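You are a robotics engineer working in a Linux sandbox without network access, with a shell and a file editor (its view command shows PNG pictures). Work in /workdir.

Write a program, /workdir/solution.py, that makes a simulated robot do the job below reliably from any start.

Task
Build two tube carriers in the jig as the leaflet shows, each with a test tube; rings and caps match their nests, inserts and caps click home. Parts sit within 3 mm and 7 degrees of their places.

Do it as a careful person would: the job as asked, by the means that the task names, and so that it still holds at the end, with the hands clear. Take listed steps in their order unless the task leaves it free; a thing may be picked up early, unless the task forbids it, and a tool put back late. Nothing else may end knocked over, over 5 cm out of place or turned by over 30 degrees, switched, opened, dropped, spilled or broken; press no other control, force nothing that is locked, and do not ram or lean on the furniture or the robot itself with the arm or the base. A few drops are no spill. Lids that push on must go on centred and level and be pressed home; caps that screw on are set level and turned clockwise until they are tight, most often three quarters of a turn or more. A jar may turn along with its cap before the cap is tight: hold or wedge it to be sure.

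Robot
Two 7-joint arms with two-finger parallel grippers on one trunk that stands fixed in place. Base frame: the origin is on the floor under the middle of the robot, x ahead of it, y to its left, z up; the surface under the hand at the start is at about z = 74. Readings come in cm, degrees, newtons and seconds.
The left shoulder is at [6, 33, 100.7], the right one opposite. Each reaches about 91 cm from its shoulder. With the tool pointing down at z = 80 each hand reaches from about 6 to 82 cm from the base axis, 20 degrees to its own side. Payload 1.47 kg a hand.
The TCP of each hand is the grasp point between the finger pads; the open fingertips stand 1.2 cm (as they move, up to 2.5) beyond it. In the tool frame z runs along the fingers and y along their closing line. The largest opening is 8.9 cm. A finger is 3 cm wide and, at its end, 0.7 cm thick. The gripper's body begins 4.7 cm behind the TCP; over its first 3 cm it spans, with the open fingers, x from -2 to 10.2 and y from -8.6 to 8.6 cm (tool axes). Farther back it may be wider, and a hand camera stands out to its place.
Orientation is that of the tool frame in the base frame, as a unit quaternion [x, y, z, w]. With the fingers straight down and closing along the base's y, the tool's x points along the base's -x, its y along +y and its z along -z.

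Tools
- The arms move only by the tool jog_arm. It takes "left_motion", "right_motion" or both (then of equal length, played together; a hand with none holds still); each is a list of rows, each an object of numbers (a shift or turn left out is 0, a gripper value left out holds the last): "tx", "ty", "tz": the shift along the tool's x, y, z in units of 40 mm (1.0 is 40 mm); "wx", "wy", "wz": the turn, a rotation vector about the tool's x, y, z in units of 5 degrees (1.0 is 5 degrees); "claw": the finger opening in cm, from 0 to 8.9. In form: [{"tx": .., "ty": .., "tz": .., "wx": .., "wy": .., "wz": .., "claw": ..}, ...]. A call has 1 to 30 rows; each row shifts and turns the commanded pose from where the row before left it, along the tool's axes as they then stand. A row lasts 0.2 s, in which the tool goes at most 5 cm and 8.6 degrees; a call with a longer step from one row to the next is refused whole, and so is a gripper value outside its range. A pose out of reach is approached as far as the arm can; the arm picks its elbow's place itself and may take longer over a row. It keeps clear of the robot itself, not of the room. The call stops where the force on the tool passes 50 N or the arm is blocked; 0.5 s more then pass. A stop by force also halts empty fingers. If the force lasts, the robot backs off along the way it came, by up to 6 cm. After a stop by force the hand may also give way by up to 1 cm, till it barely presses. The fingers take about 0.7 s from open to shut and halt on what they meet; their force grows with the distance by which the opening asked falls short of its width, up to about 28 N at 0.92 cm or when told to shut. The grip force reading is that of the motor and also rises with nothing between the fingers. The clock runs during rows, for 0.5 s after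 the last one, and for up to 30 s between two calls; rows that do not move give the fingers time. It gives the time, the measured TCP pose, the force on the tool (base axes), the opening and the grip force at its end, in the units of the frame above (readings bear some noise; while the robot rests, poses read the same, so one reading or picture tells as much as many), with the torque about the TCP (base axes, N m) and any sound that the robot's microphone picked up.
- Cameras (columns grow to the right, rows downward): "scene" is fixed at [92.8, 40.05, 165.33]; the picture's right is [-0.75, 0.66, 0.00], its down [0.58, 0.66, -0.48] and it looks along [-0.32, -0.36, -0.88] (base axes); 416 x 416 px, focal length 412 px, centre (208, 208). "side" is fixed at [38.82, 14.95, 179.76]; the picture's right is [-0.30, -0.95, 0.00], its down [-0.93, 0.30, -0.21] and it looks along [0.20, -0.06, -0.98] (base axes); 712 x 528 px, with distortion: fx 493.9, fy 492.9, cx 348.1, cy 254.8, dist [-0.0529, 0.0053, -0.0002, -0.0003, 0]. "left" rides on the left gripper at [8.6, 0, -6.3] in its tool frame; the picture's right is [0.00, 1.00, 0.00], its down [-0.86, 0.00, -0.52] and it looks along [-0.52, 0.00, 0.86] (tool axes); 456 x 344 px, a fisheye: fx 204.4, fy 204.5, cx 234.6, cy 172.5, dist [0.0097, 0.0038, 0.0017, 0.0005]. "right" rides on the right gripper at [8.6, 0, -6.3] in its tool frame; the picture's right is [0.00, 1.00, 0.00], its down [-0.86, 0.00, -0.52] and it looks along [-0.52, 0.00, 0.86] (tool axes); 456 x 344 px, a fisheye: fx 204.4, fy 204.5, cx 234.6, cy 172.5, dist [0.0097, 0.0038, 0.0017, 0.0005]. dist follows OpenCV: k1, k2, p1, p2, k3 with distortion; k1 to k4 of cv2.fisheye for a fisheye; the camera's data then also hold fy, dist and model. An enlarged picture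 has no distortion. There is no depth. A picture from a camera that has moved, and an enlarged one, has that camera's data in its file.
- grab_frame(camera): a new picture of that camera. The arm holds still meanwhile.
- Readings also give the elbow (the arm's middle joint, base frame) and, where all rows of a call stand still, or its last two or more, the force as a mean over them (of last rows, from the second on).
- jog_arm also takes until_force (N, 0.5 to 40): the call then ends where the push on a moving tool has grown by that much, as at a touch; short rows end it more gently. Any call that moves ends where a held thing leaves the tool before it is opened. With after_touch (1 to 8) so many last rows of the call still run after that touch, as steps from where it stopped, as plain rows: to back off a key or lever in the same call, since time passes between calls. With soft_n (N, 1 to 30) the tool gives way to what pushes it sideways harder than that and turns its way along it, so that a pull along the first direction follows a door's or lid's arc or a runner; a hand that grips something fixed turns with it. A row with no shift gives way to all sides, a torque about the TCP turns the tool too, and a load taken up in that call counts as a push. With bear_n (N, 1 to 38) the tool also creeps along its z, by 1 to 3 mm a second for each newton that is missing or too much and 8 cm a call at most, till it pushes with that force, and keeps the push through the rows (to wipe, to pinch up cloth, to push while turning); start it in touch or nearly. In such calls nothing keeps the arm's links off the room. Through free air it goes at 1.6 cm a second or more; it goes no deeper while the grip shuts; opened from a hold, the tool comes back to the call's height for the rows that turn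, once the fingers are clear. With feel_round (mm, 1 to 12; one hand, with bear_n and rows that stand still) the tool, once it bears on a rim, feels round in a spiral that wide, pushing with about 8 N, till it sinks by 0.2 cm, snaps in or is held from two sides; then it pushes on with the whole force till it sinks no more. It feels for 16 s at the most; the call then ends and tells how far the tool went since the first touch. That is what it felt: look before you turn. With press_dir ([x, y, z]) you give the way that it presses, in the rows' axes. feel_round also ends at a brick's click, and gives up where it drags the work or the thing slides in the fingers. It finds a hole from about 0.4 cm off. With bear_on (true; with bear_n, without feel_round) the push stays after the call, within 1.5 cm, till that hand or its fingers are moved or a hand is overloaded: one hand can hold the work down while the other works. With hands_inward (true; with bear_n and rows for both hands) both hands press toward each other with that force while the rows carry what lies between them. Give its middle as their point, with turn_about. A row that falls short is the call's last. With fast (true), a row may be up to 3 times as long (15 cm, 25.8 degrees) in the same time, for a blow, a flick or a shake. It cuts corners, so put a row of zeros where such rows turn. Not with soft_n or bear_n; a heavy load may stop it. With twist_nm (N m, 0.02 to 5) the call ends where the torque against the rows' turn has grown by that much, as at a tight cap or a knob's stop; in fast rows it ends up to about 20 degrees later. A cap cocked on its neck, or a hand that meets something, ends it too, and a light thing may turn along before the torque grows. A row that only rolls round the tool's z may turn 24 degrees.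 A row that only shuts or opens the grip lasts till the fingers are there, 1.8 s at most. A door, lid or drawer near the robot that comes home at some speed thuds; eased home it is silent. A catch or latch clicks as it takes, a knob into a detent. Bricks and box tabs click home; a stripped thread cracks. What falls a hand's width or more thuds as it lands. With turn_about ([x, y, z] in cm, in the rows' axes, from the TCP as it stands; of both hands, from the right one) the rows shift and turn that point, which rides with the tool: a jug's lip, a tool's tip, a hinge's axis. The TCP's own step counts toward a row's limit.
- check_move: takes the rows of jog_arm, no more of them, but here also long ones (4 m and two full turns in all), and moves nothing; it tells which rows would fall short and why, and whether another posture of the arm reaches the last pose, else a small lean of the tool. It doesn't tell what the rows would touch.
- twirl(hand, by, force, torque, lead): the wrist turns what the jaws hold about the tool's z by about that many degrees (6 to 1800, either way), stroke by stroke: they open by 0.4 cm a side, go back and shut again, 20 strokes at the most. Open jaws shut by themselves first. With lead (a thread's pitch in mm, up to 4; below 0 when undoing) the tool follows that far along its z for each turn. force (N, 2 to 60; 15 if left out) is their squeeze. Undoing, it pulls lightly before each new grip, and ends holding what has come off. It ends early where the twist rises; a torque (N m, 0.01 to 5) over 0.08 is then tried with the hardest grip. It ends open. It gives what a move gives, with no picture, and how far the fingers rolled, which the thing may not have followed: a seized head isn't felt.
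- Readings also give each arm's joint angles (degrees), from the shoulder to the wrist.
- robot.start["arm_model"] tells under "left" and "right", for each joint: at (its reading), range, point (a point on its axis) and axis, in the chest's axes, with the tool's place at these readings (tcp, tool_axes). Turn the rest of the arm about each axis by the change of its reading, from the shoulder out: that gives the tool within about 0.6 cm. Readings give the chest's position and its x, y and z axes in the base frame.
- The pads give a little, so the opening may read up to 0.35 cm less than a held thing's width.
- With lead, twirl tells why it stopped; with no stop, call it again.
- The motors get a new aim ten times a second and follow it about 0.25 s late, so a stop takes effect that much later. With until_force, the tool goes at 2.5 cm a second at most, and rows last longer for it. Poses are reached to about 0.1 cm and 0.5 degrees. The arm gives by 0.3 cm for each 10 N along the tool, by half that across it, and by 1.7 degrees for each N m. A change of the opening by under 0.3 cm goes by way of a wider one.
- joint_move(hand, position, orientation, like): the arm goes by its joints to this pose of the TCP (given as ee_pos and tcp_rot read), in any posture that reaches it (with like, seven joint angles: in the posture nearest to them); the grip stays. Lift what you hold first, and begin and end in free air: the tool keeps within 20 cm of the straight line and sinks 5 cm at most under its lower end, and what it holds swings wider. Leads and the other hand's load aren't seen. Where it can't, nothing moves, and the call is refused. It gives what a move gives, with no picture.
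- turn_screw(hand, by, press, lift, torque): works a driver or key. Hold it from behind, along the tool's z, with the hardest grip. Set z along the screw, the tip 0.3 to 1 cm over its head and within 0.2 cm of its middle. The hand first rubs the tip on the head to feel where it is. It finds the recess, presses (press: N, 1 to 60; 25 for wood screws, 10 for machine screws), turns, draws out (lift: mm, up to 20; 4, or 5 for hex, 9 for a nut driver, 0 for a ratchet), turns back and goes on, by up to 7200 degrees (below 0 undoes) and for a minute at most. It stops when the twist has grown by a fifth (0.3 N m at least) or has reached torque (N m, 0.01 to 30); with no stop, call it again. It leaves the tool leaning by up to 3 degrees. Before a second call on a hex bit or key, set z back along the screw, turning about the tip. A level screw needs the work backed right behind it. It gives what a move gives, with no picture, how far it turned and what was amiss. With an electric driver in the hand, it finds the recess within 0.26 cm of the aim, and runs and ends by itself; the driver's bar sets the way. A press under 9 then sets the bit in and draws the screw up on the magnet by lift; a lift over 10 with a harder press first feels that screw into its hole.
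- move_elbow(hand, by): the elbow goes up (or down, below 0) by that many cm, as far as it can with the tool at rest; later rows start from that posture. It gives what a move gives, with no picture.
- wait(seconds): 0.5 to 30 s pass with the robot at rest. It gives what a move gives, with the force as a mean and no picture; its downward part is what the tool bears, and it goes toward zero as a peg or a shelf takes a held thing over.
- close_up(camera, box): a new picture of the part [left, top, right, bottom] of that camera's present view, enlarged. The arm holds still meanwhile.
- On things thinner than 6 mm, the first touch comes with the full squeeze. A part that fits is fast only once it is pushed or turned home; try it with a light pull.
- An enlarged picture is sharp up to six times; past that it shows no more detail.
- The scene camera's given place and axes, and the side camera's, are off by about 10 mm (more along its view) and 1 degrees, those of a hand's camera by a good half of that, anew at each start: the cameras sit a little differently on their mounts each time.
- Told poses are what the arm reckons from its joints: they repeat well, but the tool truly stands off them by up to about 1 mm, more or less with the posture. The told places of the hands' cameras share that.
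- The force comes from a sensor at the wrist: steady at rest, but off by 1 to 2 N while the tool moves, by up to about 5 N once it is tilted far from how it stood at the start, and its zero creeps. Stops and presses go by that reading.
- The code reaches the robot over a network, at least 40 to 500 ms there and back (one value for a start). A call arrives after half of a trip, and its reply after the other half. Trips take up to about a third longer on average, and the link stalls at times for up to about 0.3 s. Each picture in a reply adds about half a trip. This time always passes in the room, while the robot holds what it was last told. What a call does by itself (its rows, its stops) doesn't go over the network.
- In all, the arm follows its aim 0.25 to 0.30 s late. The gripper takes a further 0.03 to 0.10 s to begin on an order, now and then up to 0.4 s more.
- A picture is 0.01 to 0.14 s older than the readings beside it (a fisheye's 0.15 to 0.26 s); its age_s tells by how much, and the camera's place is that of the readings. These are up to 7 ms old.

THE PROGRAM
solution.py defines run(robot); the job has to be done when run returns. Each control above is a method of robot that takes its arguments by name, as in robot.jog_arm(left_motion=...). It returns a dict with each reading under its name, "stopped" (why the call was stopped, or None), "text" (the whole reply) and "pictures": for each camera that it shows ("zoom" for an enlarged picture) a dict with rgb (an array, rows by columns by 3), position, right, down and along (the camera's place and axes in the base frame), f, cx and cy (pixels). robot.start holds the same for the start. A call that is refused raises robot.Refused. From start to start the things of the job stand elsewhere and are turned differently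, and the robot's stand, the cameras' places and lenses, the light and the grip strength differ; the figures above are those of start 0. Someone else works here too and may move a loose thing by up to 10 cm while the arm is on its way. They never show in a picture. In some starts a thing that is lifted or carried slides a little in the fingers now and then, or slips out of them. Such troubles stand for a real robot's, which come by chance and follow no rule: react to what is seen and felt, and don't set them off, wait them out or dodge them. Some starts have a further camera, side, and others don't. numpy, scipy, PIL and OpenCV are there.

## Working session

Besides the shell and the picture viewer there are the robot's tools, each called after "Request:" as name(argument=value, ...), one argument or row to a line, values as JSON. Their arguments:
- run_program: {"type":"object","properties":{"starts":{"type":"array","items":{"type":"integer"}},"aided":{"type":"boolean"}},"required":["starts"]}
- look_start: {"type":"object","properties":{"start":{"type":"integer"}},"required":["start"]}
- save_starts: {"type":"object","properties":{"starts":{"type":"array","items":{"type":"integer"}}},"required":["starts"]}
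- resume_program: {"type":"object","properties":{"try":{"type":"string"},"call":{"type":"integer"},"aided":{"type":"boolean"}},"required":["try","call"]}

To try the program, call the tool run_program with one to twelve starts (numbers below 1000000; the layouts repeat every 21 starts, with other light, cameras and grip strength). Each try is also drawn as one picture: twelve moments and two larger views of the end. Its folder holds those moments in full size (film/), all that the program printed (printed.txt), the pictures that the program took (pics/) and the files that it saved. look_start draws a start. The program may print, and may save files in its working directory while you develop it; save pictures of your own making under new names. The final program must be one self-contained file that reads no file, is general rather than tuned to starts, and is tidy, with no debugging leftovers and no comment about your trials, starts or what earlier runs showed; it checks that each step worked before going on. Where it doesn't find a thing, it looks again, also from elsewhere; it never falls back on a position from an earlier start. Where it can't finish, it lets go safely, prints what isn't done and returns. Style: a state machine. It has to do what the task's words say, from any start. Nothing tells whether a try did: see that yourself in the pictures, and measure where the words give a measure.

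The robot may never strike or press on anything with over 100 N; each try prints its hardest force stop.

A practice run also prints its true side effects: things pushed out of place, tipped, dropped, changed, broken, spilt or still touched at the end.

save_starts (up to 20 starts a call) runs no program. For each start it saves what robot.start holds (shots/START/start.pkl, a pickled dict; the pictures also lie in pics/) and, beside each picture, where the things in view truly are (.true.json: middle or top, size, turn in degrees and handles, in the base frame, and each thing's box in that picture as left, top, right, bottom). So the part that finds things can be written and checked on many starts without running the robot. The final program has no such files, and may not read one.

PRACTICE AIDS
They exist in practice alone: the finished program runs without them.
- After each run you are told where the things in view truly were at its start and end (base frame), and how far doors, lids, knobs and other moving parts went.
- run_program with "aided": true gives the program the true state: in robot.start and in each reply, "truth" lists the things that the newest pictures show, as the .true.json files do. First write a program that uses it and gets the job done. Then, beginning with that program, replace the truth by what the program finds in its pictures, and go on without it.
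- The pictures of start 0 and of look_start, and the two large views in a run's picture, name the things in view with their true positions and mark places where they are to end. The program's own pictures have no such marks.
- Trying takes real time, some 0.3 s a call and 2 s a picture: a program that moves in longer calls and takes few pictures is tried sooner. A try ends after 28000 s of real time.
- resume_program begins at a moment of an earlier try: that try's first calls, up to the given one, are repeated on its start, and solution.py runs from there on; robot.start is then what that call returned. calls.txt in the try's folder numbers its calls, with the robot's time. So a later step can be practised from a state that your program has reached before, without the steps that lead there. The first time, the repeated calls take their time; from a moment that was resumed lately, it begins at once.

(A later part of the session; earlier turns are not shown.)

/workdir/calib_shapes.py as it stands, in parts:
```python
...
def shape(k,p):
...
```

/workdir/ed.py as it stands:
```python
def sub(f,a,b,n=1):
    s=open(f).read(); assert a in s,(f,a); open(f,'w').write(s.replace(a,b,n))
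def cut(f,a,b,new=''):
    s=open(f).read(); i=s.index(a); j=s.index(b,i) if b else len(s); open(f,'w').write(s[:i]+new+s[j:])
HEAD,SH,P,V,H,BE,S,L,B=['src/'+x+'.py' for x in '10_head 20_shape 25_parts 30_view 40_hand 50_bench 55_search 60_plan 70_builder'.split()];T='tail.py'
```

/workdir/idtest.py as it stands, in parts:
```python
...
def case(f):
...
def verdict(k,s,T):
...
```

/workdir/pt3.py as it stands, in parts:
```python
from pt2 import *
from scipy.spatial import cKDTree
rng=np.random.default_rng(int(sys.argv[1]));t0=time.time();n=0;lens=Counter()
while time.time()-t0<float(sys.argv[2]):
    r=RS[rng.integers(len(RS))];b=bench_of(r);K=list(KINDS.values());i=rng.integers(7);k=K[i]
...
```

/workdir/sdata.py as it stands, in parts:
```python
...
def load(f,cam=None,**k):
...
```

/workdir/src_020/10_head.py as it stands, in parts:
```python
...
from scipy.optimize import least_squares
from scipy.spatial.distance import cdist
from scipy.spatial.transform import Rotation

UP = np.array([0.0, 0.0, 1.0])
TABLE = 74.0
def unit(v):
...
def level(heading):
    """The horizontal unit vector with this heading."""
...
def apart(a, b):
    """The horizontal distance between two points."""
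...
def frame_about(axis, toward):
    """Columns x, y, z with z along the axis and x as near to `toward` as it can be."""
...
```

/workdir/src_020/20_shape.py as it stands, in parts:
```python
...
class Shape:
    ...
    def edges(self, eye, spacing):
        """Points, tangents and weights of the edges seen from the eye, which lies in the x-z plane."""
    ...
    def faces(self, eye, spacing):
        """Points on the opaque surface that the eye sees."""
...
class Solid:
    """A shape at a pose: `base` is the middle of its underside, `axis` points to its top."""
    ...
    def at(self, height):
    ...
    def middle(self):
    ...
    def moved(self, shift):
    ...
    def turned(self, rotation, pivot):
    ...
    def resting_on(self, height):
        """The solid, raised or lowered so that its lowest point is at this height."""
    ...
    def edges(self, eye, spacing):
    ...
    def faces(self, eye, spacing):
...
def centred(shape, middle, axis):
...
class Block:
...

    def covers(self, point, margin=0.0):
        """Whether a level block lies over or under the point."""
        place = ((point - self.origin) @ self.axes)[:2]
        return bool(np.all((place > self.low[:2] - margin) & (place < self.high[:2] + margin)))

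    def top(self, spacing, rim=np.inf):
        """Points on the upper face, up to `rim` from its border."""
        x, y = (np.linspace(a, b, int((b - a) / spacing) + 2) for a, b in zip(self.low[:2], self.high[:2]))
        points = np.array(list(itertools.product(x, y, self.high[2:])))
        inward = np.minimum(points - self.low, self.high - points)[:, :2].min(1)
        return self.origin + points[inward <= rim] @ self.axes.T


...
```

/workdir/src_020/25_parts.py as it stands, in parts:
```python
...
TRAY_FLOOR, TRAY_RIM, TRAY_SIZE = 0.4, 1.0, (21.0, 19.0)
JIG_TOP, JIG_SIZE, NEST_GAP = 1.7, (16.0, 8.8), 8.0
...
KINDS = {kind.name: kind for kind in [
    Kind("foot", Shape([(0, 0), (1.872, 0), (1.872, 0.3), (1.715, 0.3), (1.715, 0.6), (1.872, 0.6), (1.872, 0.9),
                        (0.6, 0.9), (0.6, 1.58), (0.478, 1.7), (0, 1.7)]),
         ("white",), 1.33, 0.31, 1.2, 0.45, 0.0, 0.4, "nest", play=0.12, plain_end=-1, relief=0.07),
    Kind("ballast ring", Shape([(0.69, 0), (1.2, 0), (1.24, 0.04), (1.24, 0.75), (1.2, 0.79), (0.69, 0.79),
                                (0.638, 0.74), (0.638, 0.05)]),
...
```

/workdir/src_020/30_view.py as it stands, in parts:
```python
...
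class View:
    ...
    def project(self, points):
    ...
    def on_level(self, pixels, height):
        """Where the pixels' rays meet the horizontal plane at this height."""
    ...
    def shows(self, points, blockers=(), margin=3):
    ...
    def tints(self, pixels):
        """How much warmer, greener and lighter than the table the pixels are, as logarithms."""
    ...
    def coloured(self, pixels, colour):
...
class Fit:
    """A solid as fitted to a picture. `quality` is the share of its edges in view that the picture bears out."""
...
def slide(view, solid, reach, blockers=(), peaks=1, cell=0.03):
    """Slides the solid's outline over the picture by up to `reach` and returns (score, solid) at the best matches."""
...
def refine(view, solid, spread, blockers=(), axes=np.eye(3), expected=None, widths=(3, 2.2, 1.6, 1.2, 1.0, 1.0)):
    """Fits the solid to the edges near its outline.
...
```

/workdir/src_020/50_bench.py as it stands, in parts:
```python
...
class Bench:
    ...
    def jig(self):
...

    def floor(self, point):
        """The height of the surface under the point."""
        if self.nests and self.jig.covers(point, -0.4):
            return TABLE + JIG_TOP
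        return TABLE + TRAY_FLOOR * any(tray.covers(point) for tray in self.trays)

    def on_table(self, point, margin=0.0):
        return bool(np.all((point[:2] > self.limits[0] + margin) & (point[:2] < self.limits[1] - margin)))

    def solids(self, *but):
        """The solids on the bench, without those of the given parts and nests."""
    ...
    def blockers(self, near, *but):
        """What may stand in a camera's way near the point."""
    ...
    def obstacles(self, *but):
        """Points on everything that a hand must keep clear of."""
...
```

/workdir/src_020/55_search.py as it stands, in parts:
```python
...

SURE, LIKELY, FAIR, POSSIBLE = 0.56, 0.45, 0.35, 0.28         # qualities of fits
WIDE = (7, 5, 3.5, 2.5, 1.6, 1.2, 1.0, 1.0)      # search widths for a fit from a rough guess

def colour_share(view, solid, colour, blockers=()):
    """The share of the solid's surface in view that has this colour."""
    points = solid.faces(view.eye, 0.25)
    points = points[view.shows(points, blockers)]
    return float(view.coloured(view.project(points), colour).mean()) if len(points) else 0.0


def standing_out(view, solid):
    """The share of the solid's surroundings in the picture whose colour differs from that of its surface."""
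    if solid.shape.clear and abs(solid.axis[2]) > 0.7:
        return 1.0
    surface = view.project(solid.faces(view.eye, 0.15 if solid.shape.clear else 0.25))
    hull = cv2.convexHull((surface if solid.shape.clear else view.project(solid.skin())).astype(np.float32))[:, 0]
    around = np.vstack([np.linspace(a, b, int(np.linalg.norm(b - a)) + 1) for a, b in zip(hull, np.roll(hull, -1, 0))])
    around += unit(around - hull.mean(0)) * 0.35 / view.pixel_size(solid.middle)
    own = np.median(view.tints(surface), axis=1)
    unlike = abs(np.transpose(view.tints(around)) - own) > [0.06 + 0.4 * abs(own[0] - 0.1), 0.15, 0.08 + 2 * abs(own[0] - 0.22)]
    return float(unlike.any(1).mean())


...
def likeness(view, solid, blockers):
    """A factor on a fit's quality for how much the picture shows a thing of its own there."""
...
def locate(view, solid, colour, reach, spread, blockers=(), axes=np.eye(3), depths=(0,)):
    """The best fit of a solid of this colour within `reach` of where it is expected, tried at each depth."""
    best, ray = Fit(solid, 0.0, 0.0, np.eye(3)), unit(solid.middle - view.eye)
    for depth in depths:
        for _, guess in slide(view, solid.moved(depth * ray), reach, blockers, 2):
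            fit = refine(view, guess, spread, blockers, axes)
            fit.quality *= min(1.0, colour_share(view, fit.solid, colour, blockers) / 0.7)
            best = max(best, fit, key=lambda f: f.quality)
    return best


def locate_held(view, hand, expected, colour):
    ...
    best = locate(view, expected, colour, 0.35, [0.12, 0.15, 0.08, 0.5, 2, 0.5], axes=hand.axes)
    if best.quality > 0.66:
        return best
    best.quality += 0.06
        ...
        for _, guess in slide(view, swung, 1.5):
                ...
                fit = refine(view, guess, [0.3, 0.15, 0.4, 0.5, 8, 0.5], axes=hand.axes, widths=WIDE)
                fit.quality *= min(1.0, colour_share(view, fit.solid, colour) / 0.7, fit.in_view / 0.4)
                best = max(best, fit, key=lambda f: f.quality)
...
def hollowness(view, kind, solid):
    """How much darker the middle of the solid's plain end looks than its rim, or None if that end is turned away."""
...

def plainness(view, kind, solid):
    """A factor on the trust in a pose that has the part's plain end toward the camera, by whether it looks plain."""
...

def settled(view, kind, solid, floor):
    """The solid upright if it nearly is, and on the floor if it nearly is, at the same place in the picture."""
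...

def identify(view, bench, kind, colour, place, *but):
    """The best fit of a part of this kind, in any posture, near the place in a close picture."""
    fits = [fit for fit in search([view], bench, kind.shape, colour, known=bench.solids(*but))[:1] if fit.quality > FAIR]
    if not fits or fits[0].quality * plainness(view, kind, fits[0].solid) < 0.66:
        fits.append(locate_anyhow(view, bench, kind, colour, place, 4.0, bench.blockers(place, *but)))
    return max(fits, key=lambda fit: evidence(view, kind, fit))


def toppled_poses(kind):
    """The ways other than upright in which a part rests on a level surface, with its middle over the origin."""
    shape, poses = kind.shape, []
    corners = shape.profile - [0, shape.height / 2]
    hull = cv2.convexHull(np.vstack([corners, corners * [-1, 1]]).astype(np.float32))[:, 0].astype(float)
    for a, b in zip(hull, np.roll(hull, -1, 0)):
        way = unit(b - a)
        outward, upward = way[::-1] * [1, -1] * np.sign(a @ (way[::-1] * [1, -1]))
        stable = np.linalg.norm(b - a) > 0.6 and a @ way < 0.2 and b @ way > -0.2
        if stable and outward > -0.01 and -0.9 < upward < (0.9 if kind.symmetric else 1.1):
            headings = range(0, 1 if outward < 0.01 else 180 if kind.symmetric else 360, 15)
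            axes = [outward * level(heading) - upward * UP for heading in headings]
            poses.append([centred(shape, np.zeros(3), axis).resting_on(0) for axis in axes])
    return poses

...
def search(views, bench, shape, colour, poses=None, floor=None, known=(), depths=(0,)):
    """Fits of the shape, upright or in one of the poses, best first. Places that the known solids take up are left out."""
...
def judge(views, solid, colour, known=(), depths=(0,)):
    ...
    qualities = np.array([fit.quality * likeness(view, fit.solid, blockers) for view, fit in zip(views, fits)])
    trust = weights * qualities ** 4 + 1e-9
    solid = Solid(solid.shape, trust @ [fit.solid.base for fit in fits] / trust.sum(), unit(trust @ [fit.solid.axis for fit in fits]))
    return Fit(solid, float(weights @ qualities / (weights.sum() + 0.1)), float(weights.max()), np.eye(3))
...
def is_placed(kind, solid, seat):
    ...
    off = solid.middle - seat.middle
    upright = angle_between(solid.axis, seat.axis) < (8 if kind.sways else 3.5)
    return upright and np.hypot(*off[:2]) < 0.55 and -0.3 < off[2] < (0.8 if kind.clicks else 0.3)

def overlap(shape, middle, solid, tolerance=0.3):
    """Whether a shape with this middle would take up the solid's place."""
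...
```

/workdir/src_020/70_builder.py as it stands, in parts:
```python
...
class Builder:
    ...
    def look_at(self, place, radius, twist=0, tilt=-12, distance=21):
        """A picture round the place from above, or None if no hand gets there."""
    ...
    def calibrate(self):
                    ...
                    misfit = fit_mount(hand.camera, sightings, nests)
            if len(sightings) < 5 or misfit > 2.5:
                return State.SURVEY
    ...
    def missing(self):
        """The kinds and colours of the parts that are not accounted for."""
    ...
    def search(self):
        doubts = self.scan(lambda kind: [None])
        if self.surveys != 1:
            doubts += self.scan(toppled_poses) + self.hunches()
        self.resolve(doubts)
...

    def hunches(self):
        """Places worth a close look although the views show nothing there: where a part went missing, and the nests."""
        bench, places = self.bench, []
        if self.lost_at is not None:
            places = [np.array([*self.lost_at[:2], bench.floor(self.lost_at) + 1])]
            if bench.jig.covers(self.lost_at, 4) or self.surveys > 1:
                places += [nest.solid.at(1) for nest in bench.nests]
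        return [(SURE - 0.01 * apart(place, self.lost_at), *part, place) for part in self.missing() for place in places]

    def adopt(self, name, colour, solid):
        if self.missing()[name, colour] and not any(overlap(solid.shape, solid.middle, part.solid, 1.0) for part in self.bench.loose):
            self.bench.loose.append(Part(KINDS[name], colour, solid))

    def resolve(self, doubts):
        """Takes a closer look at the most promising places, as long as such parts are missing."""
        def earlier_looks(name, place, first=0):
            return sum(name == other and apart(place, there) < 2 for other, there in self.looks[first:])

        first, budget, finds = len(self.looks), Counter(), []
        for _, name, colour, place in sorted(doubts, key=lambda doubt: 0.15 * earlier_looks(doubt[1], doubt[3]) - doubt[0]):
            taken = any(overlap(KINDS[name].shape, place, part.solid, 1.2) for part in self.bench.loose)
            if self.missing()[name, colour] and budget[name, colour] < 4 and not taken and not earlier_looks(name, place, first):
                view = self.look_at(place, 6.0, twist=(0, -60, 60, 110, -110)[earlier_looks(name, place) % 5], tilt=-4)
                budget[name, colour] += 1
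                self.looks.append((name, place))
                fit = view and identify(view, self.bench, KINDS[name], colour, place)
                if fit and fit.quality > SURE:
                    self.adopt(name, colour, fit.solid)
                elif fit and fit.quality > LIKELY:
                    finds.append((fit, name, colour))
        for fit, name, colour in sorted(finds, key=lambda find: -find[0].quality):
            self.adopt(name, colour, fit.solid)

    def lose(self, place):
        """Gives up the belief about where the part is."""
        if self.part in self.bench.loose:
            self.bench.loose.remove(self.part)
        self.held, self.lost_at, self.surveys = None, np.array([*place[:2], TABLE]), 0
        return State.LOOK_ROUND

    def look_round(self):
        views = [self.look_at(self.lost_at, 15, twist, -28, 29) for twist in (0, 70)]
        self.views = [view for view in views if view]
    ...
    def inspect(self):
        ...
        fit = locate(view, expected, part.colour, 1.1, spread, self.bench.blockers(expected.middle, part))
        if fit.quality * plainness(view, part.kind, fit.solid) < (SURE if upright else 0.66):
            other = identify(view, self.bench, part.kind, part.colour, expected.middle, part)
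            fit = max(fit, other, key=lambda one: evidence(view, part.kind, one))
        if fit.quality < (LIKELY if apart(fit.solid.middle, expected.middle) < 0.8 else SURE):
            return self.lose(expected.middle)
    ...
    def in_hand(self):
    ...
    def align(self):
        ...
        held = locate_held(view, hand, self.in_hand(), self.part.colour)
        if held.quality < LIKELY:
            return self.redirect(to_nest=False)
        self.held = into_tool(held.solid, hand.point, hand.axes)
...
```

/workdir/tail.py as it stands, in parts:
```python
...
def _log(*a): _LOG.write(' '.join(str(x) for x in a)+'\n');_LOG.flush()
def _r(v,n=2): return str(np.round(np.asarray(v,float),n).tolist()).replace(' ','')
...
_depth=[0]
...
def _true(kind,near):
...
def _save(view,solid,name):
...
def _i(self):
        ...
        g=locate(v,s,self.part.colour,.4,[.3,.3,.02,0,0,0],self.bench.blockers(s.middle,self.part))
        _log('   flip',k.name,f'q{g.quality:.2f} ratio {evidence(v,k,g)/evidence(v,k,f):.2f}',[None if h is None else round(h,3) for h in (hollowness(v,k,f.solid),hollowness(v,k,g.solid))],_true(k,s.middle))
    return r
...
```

View /workdir/v/a.png

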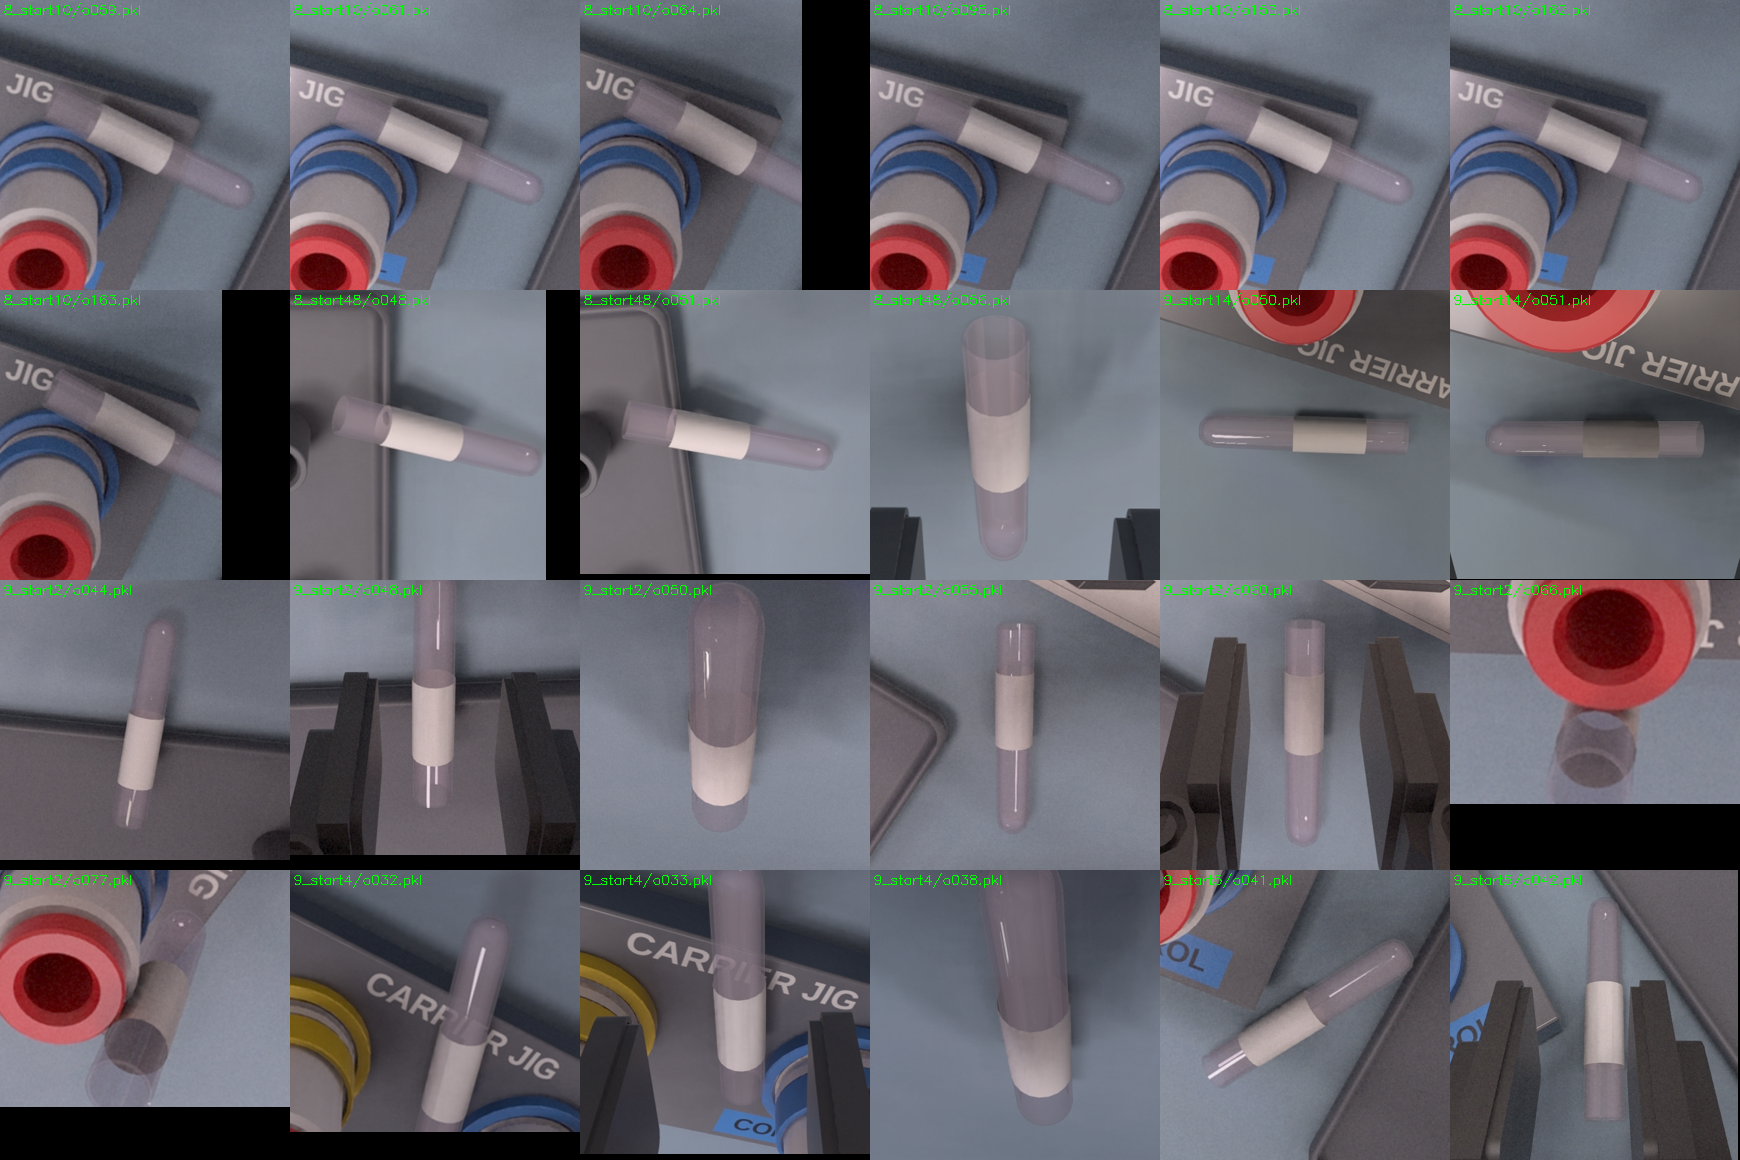

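```bash
cd /workdir && cat > tt2.py <<'E'
from idtest import *
G=pickle.load(open('tubetrue.pkl','rb'))
def glass(v,s,hs,bl):
    side=unit(np.cross(s.axis,v.eye-s.middle));P=np.array([s.at(h) for h in hs]);P=P[v.shows(P,bl)]
    if len(P)<3: return None
    t=lambda o:np.array(v.tints(v.project(P+o*side)))
    ins=(t(-.35)+t(0)+t(.35))/3;out=(t(-.9)+t(.9)+t(-1.0)+t(1.0))/4
    return np.round(np.median(ins-out,1),3).tolist()
for f,(p,a) in G.items():
    v,b,k,c,pl,T=case(f);s=Solid(k.shape,p,a);bl=b.blockers(pl)
    print(f[7:-4],'round',glass(v,s,np.arange(.4,1.6,.08),bl),'beyond',glass(v,s,np.arange(7.8,9,.08),bl),'top',glass(v,s,np.arange(6.4,7.2,.08),bl))
E
python3 tt2.py
```

```text
8_start10/o059 round [0.144, -0.09, 0.134] beyond [0.17, 0.002, 0.637] top [0.239, -0.029, 0.561]
8_start10/o061 round [0.144, -0.092, 0.133] beyond [0.173, -0.013, 0.704] top [0.149, -0.032, 0.51]
8_start10/o064 round [0.149, -0.096, 0.215] beyond [0.147, -0.003, 0.575] top [0.349, -0.024, 0.742]
8_start10/o095 round [0.147, -0.094, 0.145] beyond [0.183, -0.012, 0.707] top [0.139, -0.034, 0.521]
8_start10/o153 round [0.143, -0.093, 0.148] beyond [0.167, -0.009, 0.71] top [0.127, -0.027, 0.532]
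8_start10/o162 round [0.14, -0.093, 0.149] beyond [0.17, -0.015, 0.736] top [0.138, -0.02, 0.467]
8_start10/o163 round [0.162, -0.094, 0.217] beyond [0.152, -0.011, 0.582] top [0.3, -0.018, 0.753]
8_start48/o048 round [0.132, -0.091, 0.009] beyond [-0.001, -0.002, -0.278] top [0.025, -0.049, 0.283]
8_start48/o051 round [0.122, -0.091, -0.015] beyond [0.006, -0.001, -0.235] top [0.026, -0.049, 0.253]
8_start48/o056 round [0.182, -0.091, -0.031] beyond [-0.003, -0.001, -0.016] top [0.219, -0.087, 0.175]
9_start14/o050 round [0.151, -0.073, 0.097] beyond [-0.002, 0.003, 0.024] top [0.172, -0.083, 0.15]
9_start14/o051 round [0.185, -0.072, 0.231] beyond [-0.002, 0.001, -0.019] top [0.223, -0.076, 0.538]
9_start2/o044 round [0.172, -0.097, 0.034] beyond [0.001, 0.001, -0.002] top [0.056, -0.022, 0.47]
9_start2/o048 round [0.166, -0.095, 0.055] beyond [-0.001, 0.001, 0.003] top [0.053, -0.045, 0.282]
9_start2/o050 round [0.211, -0.081, 0.248] beyond [0.091, -0.058, -0.057] top [0.308, -0.031, 0.458]
9_start2/o055 round [0.166, -0.094, 0.038] beyond [-0.007, 0.001, -0.004] top [0.17, -0.085, 0.183]
9_start2/o060 round [0.167, -0.1, 0.022] beyond [0.006, -0.002, 0.019] top [0.187, -0.085, 0.409]
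9_start2/o066 round None beyond None top [0.243, -0.088, -0.584]
9_start2/o077 round [0.256, -0.058, 0.104] beyond None top [0.052, -0.052, -0.437]
9_start4/o032 round [0.19, -0.081, 0.496] beyond None top [0.526, -0.058, 0.373]
9_start4/o033 round [0.274, -0.083, 0.794] beyond [0.131, 0.009, 0.139] top [0.512, -0.023, 0.322]
9_start4/o038 round [0.214, -0.079, 0.324] beyond [0.089, -0.062, -0.057] top [0.302, -0.027, 0.397]
9_start5/o041 round [0.158, -0.072, 0.457] beyond [0.001, -0.001, 0.0] top [0.169, -0.079, 0.111]
9_start5/o042 round [0.175, -0.084, 0.143] beyond [-0.018, 0.007, 0.303] top [0.164, -0.071, 0.513]
```

```bash
cd /workdir
python3 lg.py runs/019_start57 | cut -c1-150 | grep -v "^CARRY>\|^LOOK_ROUND\|until_force\|^SET_DOWN" | tail -n +43 | head -32; python3 lg.py runs/019_start3 | cut -c1-150 | grep -v "^CARRY>\|^LOOK_ROUND\|until_force\|^SET_DOWN" | grep -A14 "STRESS ('cap" | head -24
```

```text
SEARCH>CHOOSE t858 cpu144 j3 11 missing {} holders 2 
CHOOSE>INSPECT t858 white body blue right w3.2 cost 2.2 at [47.8,-6.2,76.8] ax [0.5,-0.4,0.8] tw -70 tilt 32 op 1.5 put tw -0 tilt -9 
  IDENT o045 body at [48.7,-6.9,78.1] -> q0.22 [49.7,-8.1,77.3] [0.2,0.97,0.17] TRUE [56.3,-6.0,78.4] tilt 0 yaw -50.0
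INSPECT>LOOK_ROUND t891 cpu16 j3 -32 o046 q0.19 v0.9 d[-2.03,0.14,-0.01] a0.5 
  IDENT o047 body at [42.0,-19.8,75.6] -> q0.91 [42.0,-19.8,75.6] [0.99,0.11,-0.0] TRUE [42.1,-19.7,75.6] tilt 90 yaw 97.0
SEARCH>CHOOSE t954 cpu94 j3 60 missing {} holders 2 
CHOOSE>INSPECT t954 white body blue right w3.3 cost 16.3 at [40.3,-20.0,75.6] ax [1.0,0.1,-0.0] tw -13 tilt 0 op 1.5 put tw 0 tilt -58 nest False 
  IDENT o048 body at [42.0,-19.8,75.6] -> q0.81 [42.0,-19.8,75.6] [0.99,0.11,0.0] TRUE [42.1,-19.7,75.6] tilt 90 yaw 97.0
INSPECT>GRASP t980 cpu17 j3 -25 o049 q0.62 v1.0 d[-0.06,-0.01,0.01] a0.7 
CHOOSE>INSPECT t1011 white body blue left w3.2 cost 0.0 at [38.0,18.0,74.0] tw 0 tilt 0 op 1.5 put tw 0 tilt -0 
  IDENT o050 body at [38.0,18.0,75.8] -> q0.78 [37.5,16.5,75.8] [0.0,0.0,1.0] TRUE [37.5,16.5,75.8] tilt 0 yaw -111.0
INSPECT>FINISH t1022 cpu13 j3 6 o051 q0.19 v1.0 d[0.06,1.07,-0.01] a0.0 DEV time cap
FINISH>DONE t1038  DEV time cap

feel 0 postures 2 | FINISH>DONE t1038 cpu0 j3 32  DEV time cap
  STRESS ('cap', 1) seat
CHECK>LOOK_ROUND t1104 o068 q0.48 v1.0 d[-0.54,0.32,-0.29] a4.0 
  IDENT o069 cap at [57.7,-2.0,76.7] -> q0.41 [56.0,0.1,77.6] [0.84,0.0,-0.55] TRUE [58.8,-1.7,85.4] tilt 45 yaw 65.0
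  IDENT o070 cap at [57.7,6.0,76.7] -> q0.00 [57.7,6.0,77.5] [0.0,0.0,1.0] TRUE [57.9,5.9,85.0] tilt 0 yaw -138.0
  IDENT o071 cap at [54.5,-3.7,76.5] -> q0.42 [57.8,-2.3,83.1] [0.01,0.89,0.46] TRUE [58.8,-1.7,85.4] tilt 45 yaw 65.0
SEARCH>SURVEY t1143 cpu35 j3 14 missing {('cap', 'blue'): 1} holders 2 
SURVEY>SEARCH t1174  
  IDENT o072 cap at [58.1,2.6,76.5] -> q0.12 [56.5,-1.6,76.9] [-0.81,0.38,0.44] TRUE [58.8,-1.7,85.4] tilt 45 yaw 65.0
  IDENT o073 cap at [54.4,0.2,74.8] -> q0.12 [56.7,1.5,81.5] [-0.83,0.15,0.54] TRUE [58.8,-1.7,85.4] tilt 45 yaw 65.0
  IDENT o074 cap at [54.4,-4.0,74.8] -> q0.04 [59.8,-3.4,82.0] [0.55,-0.06,-0.83] TRUE [58.8,-1.7,85.4] tilt 45 yaw 65.0
SEARCH>SURVEY t1204 cpu27 j3 26 missing {('cap', 'blue'): 1} holders 2 
SURVEY>SEARCH t1234  
  IDENT o075 cap at [57.7,-2.0,76.7] -> q0.22 [53.7,0.9,77.9] [0.96,-0.15,0.23] TRUE [58.8,-1.7,85.4] tilt 45 yaw 65.0
  IDENT o076 cap at [66.5,2.3,74.8] -> q0.00 [66.5,2.3,75.6] [0.0,0.0,1.0] TRUE [58.8,-1.7,85.4] tilt 45 yaw 65.0
  IDENT o077 cap at [57.7,6.0,76.7] -> q0.00 [57.7,6.0,77.5] [0.0,0.0,1.0] TRUE [57.9,5.9,85.0] tilt 0 yaw -138.0
```

```bash
cd /workdir && python3 - <<'E'
import glob,re,numpy as np
from collections import defaultdict
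D=defaultdict(list);A=defaultdict(list)
for f in glob.glob('runs/020_*/log.txt')+glob.glob('runs/016_*/log.txt'):
    k=None
    for l in open(f):
        m=re.match(r'CHOOSE>INSPECT .*?(foot|ballast|body|marker|insert|tube|cap)',l)
        if m:k=m[1]
        m=re.match(r'CHECK>CHOOSE .* q([\d.]+) v([\d.]+) d(\[.*?\]) a([\d.]+)',l)
        if m: d=eval(m[3]);D[k].append((float(m[1]),np.hypot(*d[:2]),d[2],float(m[4])))
        m=re.findall(r'q([\d.]+) v([\d.]+) d(\[.*?\]) a([\d.]+)',l)
        if l.startswith('ALIGN>') and m: A[k].append((float(m[0][0]),np.linalg.norm(eval(m[0][2])),float(m[1][0]) if len(m)>1 else np.nan,np.linalg.norm(eval(m[1][2])) if len(m)>1 else np.nan))
for k,v in D.items():
    v=np.array(v);a=np.array(A[k]);print(k,len(v),'CHECK qmin %.2f xy max %.2f z %.2f..%.2f a %.1f'%(v[:,0].min(),v[:,1].max(),v[:,2].min(),v[:,2].max(),v[:,3].max()),'| ALIGN held q',np.sort(a[:,0])[:4],'d',np.round(np.sort(a[:,1])[-3:],2),'guide q',np.sort(a[:,2])[:3],'d',np.round(np.nanmax(a[:,3]),2))
E
```

```text
foot 44 CHECK qmin 0.70 xy max 0.29 z -0.04..0.17 a 0.5 | ALIGN held q [0.4  0.44 0.49 0.5 ] d [0.2  0.27 0.37] guide q [0.35 0.37 0.37] d 0.26
ballast 43 CHECK qmin 0.74 xy max 0.24 z -0.13..0.11 a 3.2 | ALIGN held q [0.65 0.69 0.71 0.73] d [0.14 0.19 0.2 ] guide q [0.64 0.68 0.68] d 0.26
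body 42 CHECK qmin 0.71 xy max 0.30 z -0.04..0.21 a 0.5 | ALIGN held q [0.49 0.58 0.61 0.65] d [0.17 0.24 1.28] guide q [0.49 0.49 0.49] d 0.29
marker 43 CHECK qmin 0.64 xy max 0.30 z -0.10..0.14 a 3.6 | ALIGN held q [0.43 0.47 0.65 0.66] d [0.18 0.29 0.53] guide q [0.46 0.51 0.53] d 0.26
insert 41 CHECK qmin 0.74 xy max 0.25 z 0.03..0.19 a 1.0 | ALIGN held q [0.69 0.74 0.75 0.77] d [0.17 0.18 0.18] guide q [0.46 0.51 0.52] d 0.22
tube 40 CHECK qmin 0.60 xy max 0.27 z 0.00..0.24 a 0.8 | ALIGN held q [0.66 0.66 0.67 0.67] d [0.13 0.15 0.16] guide q [0.66 0.66 0.66] d 0.26
cap 37 CHECK qmin 0.72 xy max 0.31 z -0.14..0.06 a 1.5 | ALIGN held q [0.78 0.79 0.8  0.81] d [0.21 0.22 0.25] guide q [0.39 0.62 0.66] d 0.26
```

```bash
cd /workdir && cat > e.py <<'E'
from ed import *
sub(HEAD,"from scipy.spatial.distance import cdist\n","from scipy.spatial import cKDTree\nfrom scipy.spatial.distance import cdist\n")
cut(SH,"    def covers(self, point","    def top(self",'''    def covers(self, points, margin=0.0):
        """Whether a level block lies over or under the point, or each of the points."""
        places = ((points - self.origin) @ self.axes)[..., :2]
        return ((places > self.low[:2] - margin) & (places < self.high[:2] + margin)).all(-1)

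''')
cut(BE,"    def floor(self, point","    def on_table",'''    def floor(self, points):
        """The height of the surface under the point, or under each of the points."""
        heights = [np.zeros(points.shape[:-1])] + [TRAY_FLOOR * tray.covers(points) for tray in self.trays]
        if self.nests:
            heights.append(JIG_TOP * self.jig.covers(points, -0.4))
        return TABLE + np.max(heights, axis=0)

''')
cut(S,"def colour_share","def standing_out",'''def colour_share(view, solid, colour, blockers=()):
    """The share of the solid's surface in view that has this colour."""
    points = solid.faces(view.eye, 0.25)
    points = points[view.shows(points, blockers)]
    return float(view.coloured(view.project(points), colour).mean()) if len(points) else 0.0


def colour_match(view, solid, colour, blockers=()):
    """A factor on a fit's quality for its colour. Steel mirrors its surroundings over much of its surface."""
    return min(1.0, colour_share(view, solid, colour, blockers) / (0.45 if colour == "steel" else 0.7))


''')
sub(S,"    own = np.median(view.tints(surface), axis=1)\n",'''    mirroring = view.coloured(surface, "table")
    own = np.median(view.tints(surface if mirroring.mean() > 0.75 else surface[~mirroring]), axis=1)
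''')
sub(S,"fit.quality *= min(1.0, colour_share(view, fit.solid, colour, blockers) / 0.7)","fit.quality *= colour_match(view, fit.solid, colour, blockers)")
sub(S,"fit.quality *= min(1.0, colour_share(view, fit.solid, colour) / 0.7, fit.in_view / 0.4)","fit.quality *= min(colour_match(view, fit.solid, colour), fit.in_view / 0.4)")
cut(S,"def plainness","def settled",'''def tinge(view, solid, blockers=()):
    """How much pinker and lighter than its surroundings the round end of a clear solid looks, or None if it is hidden."""
    points = np.array([solid.at(height) for height in np.arange(0.4, 1.6, 0.08)])
    points, across = points[view.shows(points, blockers)], unit(np.cross(solid.axis, view.eye - solid.middle))
    if len(points) < 5:
        return None
    inside, outside = (np.mean([view.tints(view.project(points + share * solid.shape.radius * across)) for share in shares], axis=0)
                       for shares in ((-0.55, 0, 0.55), (-1.55, -1.4, 1.4, 1.55)))
    _, green, light = np.median(inside - outside, axis=1)
    return float(0.05 * np.clip(light, -0.2, 0.5) - green)


def reversed_solid(solid):
    """The solid turned end for end about its core."""
    return Solid(solid.shape, solid.at(2 * solid.shape.core), -solid.axis)


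def trust(view, kind, solid, blockers=()):
    """A factor on a fit's quality for whether the picture bears out which end of the part is which."""
    if solid.shape.clear and solid.axis[2] < 0.9:
        own, other = tinge(view, solid, blockers), tinge(view, reversed_solid(solid), blockers)
        if own is None:
            return 0.6 if other and other > 0.04 else 0.9
        return 0.5 if other and other > own else float(np.clip(0.5 + 12 * own, 0.5, 1.25))
    hollow = hollowness(view, kind, solid)
    return 1.0 if hollow is None else 1.1 if hollow < kind.relief else 0.6


def edge_length(view, solid):
    return solid.edges(view.eye, 0.1)[2].sum() * 0.1


def evidence(view, fit):
    """A measure for comparing unlike poses: one that accounts for more edges counts for more, and so does standing upright."""
    return fit.quality * np.sqrt(edge_length(view, fit.solid)) * (1.08 if fit.solid.axis[2] > 0.995 else 1.0)


def locate_anyhow(view, bench, kind, colour, place, *but):
    """The best fit of a part that rests in any way within 4 cm of the place, on the bench or on other things."""
    known, props = bench.blockers(place, *but), cKDTree(bench.obstacles(*but))

    def may_be_there(solid, slack):
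        skin = solid.skin()
        height = (skin[:, 2] - bench.floor(skin)).min()
        rests = height > -slack - 0.3 and (height < slack or props.query(skin, distance_upper_bound=slack)[0].min() < slack)
        return rests and not any(other.shape is solid.shape and apart(other.middle, solid.middle) < 1.2 for other in known)

    def fitted(solid):
        for widths in (WIDE, WIDE[2:]):
            fit = refine(view, solid, [0.5, 0.5, 0.8, 12, 12, 12], known, widths=widths)
            solid = fit.solid
        fit.quality *= min(colour_match(view, solid, colour, known), fit.in_view / 0.5) * may_be_there(solid, 0.6)
        fit.quality *= likeness(view, solid, known) * trust(view, kind, solid, known)
        return fit

    floor = bench.floor(place)
    heights = np.arange(max(floor - 0.6 * (floor > TABLE + 1), place[2] - 3.5), place[2] + 2.5, 1.4)
    axes = [np.cos(lean) * UP + np.sin(lean) * level(heading) for lean in np.radians(np.arange(0, 91 if kind.symmetric else 181, 18))
            for heading in np.linspace(0, 360, int(19 * np.sin(lean)) + 1, endpoint=False)]
    guesses = []
    for axis, height in itertools.product(axes, heights):
        solid = centred(kind.shape, place, axis).resting_on(height)
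        solid = centred(kind.shape, view.on_level(view.project(place), solid.middle[2]), axis)
        weight = np.sqrt(edge_length(view, solid))
        for score, guess in slide(view, solid, 4.0, peaks=2, cell=0.08):
            turn = np.cross(unit(solid.middle - view.eye), unit(guess.middle - view.eye))
            guesses.append((score * weight, guess.turned(Rotation.from_rotvec(turn), guess.middle)))
    guesses = (guess for guess in sorted(guesses, key=lambda guess: -guess[0]) if may_be_there(guess[1], 1.1))
    guesses = sorted(itertools.islice(guesses, 150), key=lambda guess: -guess[0] * colour_match(view, guess[1], colour))
    nothing = Fit(Solid(kind.shape, place), 0.0, 0.0, np.eye(3))
    best = max([nothing] + [fitted(solid) for _, solid in guesses[:24]], key=lambda fit: evidence(view, fit))
    if best.quality < POSSIBLE / 2:
        return best
    core, axis = best.solid.at(kind.shape.core), best.solid.axis
    ray = unit(core - view.eye)
    mirrored = 2 * (axis @ ray) * ray - axis
    rivals = [fitted(guess) for other in (axis, -axis, mirrored, -mirrored, UP) for depth in (0, -0.8, 0.8)
              for _, guess in slide(view, Solid(kind.shape, core + depth * ray - kind.shape.core * other, other), 1.0, cell=0.05)]
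    best = max([best] + rivals, key=lambda fit: evidence(view, fit))
    best.solid = settled(view, kind, best.solid, bench.floor(best.solid.middle))
    return best


''')
cut(S,"def identify","def toppled_poses",'''def identify(view, bench, kind, colour, place, *but):
    """The best fit of a part of this kind, in any posture, near the place in a close picture."""
    fits = search([view], bench, kind.shape, colour, known=bench.solids(*but))[:1]
    for fit in fits:
        fit.quality *= trust(view, kind, fit.solid)
    if not fits or fits[0].quality < CLEAR:
        fits.append(locate_anyhow(view, bench, kind, colour, place, *but))
    return max(fits, key=lambda fit: evidence(view, fit))


def corroborate(view, bench, kind, colour, solid, eye):
    """The fit to a second picture of a solid that was seen from the eye, and so is least sure along that line."""
    ray, blockers = unit(solid.middle - eye), bench.blockers(solid.middle)
    fits = [locate(view, solid.moved(depth * ray), colour, 0.4, [0.15, 0.15, 0.5, 5, 5, 5], blockers, frame_about(ray, UP))
            for depth in (0, -0.6, 0.6, -1.2, 1.2)]
    for fit in fits:
        fit.quality *= min(fit.in_view / 0.4, 1.0) * trust(view, kind, fit.solid, blockers)
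        fit.solid = settled(view, kind, fit.solid, bench.floor(fit.solid.middle))
    return max(fits, key=lambda fit: fit.quality)


''')
sub(S,"SURE, LIKELY, FAIR, POSSIBLE = 0.56, 0.45, 0.35, 0.28         # qualities of fits","CLEAR, SURE, LIKELY, FAIR, POSSIBLE = 0.66, 0.56, 0.45, 0.35, 0.28        # qualities of fits")
sub(S,"if best.quality > 0.66:","if best.quality > CLEAR:")
sub(S,"    trust = weights * qualities ** 4 + 1e-9\n    solid = Solid(solid.shape, trust @ [fit.solid.base for fit in fits] / trust.sum(), unit(trust @ [fit.solid.axis for fit in fits]))","    says = weights * qualities ** 4 + 1e-9\n    solid = Solid(solid.shape, says @ [fit.solid.base for fit in fits] / says.sum(), unit(says @ [fit.solid.axis for fit in fits]))")
sub(S,"(8 if kind.sways else 3.5)\n    return upright and np.hypot(*off[:2]) < 0.55 and -0.3 < off[2]","(8 if kind.sways else 5)\n    return upright and np.hypot(*off[:2]) < (0.6 if kind.sways else 0.42) and -0.23 < off[2]")
E
python3 e.py && cat > idall.py <<'E'
from idtest import *
L=pickle.load(open('idlist.pkl','rb'));G=pickle.load(open('tubetrue.pkl','rb'));n={}
S=[]
for f,key in L:
    n[key]=n.get(key,0)+1
    if len(sys.argv)>2 and not re.search(sys.argv[2],key[0]): continue
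    if key[2] is None and n[key]%6==1 or key[2] is not None and n[key]<=3 and key[3]!=0: S.append((f,key))
for f,key in S[int(sys.argv[1])::2]:
    v,b,k,c,p,T=case(f);t=time.time()
    if k.name=='cap' and key[3]==45: p=p+np.array([0,0,8.5])
    g=identify(v,b,k,c,p);vd=verdict(k,g.solid,T)
    print(k.name[:6],'pos' if key[2] else 'neg',vd,f'q{g.quality:.2f}',f[7:-4],key[3],f'{time.time()-t:.0f}s',flush=True)
E
(python3 idall.py 0 > o0.txt 2>&1 & python3 idall.py 1 > o1.txt 2>&1; wait); cat o0.txt o1.txt | grep -v "pos TRUE" | sort | cut -c1-100; cat o0.txt o1.txt | grep "pos TRUE" | sort | awk '{a[$1]=a[$1] " " substr($4,2)} END {for(k in a) print k, a[k]}'
```

```text
Still running in the background as job /tmp/bash_jobs.1000/a2d006f9eafe (pid 7237).
```

```bash
cd /workdir && cat > e2.py <<'E'
from ed import *
sub(B,"if len(sightings) < 5 or misfit > 2.5:","if len(sightings) < 5 or misfit > 3 + 2 * self.surveys:")
sub(B,"        if self.surveys != 1:\n","        if self.surveys != 1 or self.lost_at is not None:\n")
cut(B,"    def hunches","    def adopt",'''    def hunches(self):
        """Places worth a close look although the views show nothing there: where a part went missing, and the nests."""
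        bench, doubts = self.bench, []
        for name, colour in self.missing() if self.lost_at is not None else []:
            places = [np.array([*self.lost_at[:2], bench.floor(self.lost_at) + 1])]
            if bench.jig.covers(self.lost_at, 4) or self.surveys > 1:
                places += [nest.solid.at(height) for nest in bench.nests for height in (1, KINDS[name].seat + 2)]
            doubts += [(SURE - 0.01 * apart(place, self.lost_at), name, colour, place) for place in places]
        return doubts

''')
cut(B,"    def resolve","    def lose",'''    def resolve(self, doubts):
        """Takes a closer look at the most promising places, as long as such parts are missing."""
        def earlier_looks(name, place, first=0):
            return sum(name == other and np.linalg.norm(place - there) < 2.5 for other, there in self.looks[first:])

        first, budget = len(self.looks), Counter()
        for _, name, colour, place in sorted(doubts, key=lambda doubt: 0.15 * earlier_looks(doubt[1], doubt[3]) - doubt[0]):
            taken = any(overlap(KINDS[name].shape, place, part.solid, 1.2) for part in self.bench.loose)
            if self.missing()[name, colour] and budget[name, colour] < 4 and not taken and not earlier_looks(name, place, first):
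                solid = self.examine(KINDS[name], colour, place, (0, -60, 60, 110, -110)[earlier_looks(name, place) % 5])
                budget[name, colour] += 1
                self.looks.append((name, place))
                if solid:
                    self.adopt(name, colour, solid)

    def examine(self, kind, colour, place, twist):
        """The pose of a part near the place, if a look from one side finds it and one from another side bears that out."""
        view = self.look_at(place, 6.0, twist, -4)
        fit = view and identify(view, self.bench, kind, colour, place)
        if not fit or fit.quality < FAIR:
            return None
        for other_twist in sorted((twist - 75, twist + 75), key=abs):
            other = self.look_at(fit.solid.middle, 4.5, np.clip(other_twist, -130, 130), -4)
            second = other and corroborate(other, self.bench, kind, colour, fit.solid, view.eye)
            if second and second.quality > LIKELY and fit.quality * second.quality > 0.23:
                return second.solid
        return fit.solid if fit.quality > CLEAR else None

''')
sub(B,'''        if fit.quality * plainness(view, part.kind, fit.solid) < (SURE if upright else 0.66):
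            other = identify(view, self.bench, part.kind, part.colour, expected.middle, part)
            fit = max(fit, other, key=lambda one: evidence(view, part.kind, one))
''','''        fit.quality *= trust(view, part.kind, fit.solid)
        if fit.quality < SURE:
            other = identify(view, self.bench, part.kind, part.colour, expected.middle, part)
            fit = max(fit, other, key=lambda one: evidence(view, one))
''')
sub(B,'''        if held.quality < LIKELY:
            return self.redirect''','''        if held.quality < (FAIR if np.linalg.norm(held.solid.middle - self.in_hand().middle) < 0.25 else LIKELY):
            return self.redirect''')
sub(T,"f'q{g.quality:.2f} ratio {evidence(v,k,g)/evidence(v,k,f):.2f}'","f'q{g.quality:.2f}'")
open(T,'a').write('''_corr=corroborate
def corroborate(view,bench,kind,colour,solid,eye):
    _depth[0]+=1;f=_corr(view,bench,kind,colour,solid,eye);_depth[0]-=1;s=f.solid
    _log('  SECOND',_save(view,s,'second_'+kind.name[:4]),f'q{f.quality:.2f}',_r(s.middle,1),_r(s.axis),_true(kind,s.middle));return f
''')
E
sleep 420; cat o0.txt o1.txt | wc -l
```

```text
85
```

```bash
cd /workdir && cat /tmp/bash_jobs.1000/a2d006f9eafe/stdout | sed 's/_start/s/; s/ None//' | cut -c1-400 | awk '{printf "%s; ", $0} END {print ""}'
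```

```text
ballas neg none  q0.17 9s16/o035 14s; ballas neg none  q0.20 9s10/o018 25s; ballas neg none  q0.20 9s16/o041 21s; ballas neg none  q0.21 9s16/o011 20s; ballas neg none  q0.23 8s16/o033 16s; ballas neg none  q0.24 8s57/o040 20s; ballas neg none  q0.26 8s57/o012 14s; ballas neg none  q0.29 8s16/o022 18s; ballas neg none  q0.29 9s16/o048 18s; ballas neg none  q0.30 9s10/o046 16s; ballas neg none  q0.30 9s10/o054 21s; ballas neg none  q0.32 9s10/o038 28s; ballas neg none  q0.33 9s10/o029 24s; ballas neg none  q0.33 9s16/o019 16s; ballas neg none  q0.39 8s57/o028 20s; ballas neg none  q0.42 8s16/o010 15s; ballas neg none  q0.47 9s10/o061 15s; ballas neg none  q0.48 9s16/o026 15s; body neg none  q0.00 8s10/o030 21s; body neg none  q0.06 9s57/o024 19s; cap neg none  q0.00 9s3/o076 10s; cap neg none  q0.36 9s3/o069 11s; cap pos near  q0.04 8s15/o057 90 11s; cap pos near  q0.41 9s3/o078 45 15s; marker neg near  q0.05 9s3/o039 19s; marker pos false q0.43 9s3/o038 143 51s; tube neg false q0.50 8s10/o175 36s; tube neg none  q0.08 8s10/o081 12s; tube neg none  q0.10 8s10/o154 11s; tube neg none  q0.14 8s10/o088 12s; tube neg none  q0.14 8s10/o147 16s; tube neg none  q0.16 8s10/o114 15s; tube neg none  q0.18 8s10/o169 17s; tube neg none  q0.19 8s10/o131 16s; tube neg none  q0.24 8s10/o123 18s; tube neg none  q0.24 8s10/o140 13s; tube neg none  q0.25 9s2/o056 32s; tube neg none  q0.28 9s2/o070 25s; tube neg none  q0.33 8s10/o071 21s; tube neg none  q0.35 9s4/o063 19s; tube neg none  q0.38 8s48/o049 28s; tube neg none  q0.41 8s10/o065 22s; tube neg none  q0.41 9s4/o054 23s; tube neg none  q0.43 8s10/o161 29s; tube neg none  q0.45 8s10/o107 17s; tube neg none  q0.46 9s2/o079 22s; tube neg none  q0.48 8s10/o055 19s; tube neg none  q0.52 8s10/o101 18s; tube neg none  q0.54 8s10/o094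 18s; tube pos false q0.30 9s4/o064 180 28s; tube pos false q0.43 8s10/o064 89 24s; tube pos false q0.44 9s2/o077 18 32s; tube pos false q0.48 9s4/o032 89 27s; tube pos near  q0.45 9s4/o033 89 14s; tube pos near  q0.46 9s4/o053 180 21s; tube pos near  q0.59 9s2/o050 90 24s; tube pos near  q0.63 8s48/o048 79 31s; tube pos near  q0.64 9s4/o038 90 23s; insert  0.64 0.71 0.75 0.79 0.83 0.84 0.85 0.86 0.88 0.90; cap  0.75 0.78 0.80 0.82 0.83 0.93 0.98 1.02 1.04; body  0.60 0.67 0.68 0.81 0.87 0.88 0.89 0.91 0.91 0.91; foot  0.71 0.74; marker  0.60 0.66 0.69 0.75 0.80; tube  0.49 0.55 0.63 0.68 0.69 0.69 0.71 0.74 0.77 0.77 0.79 0.81 0.90 0.96; ballas  0.60 0.61 0.62 0.66 0.68 0.68; 
```

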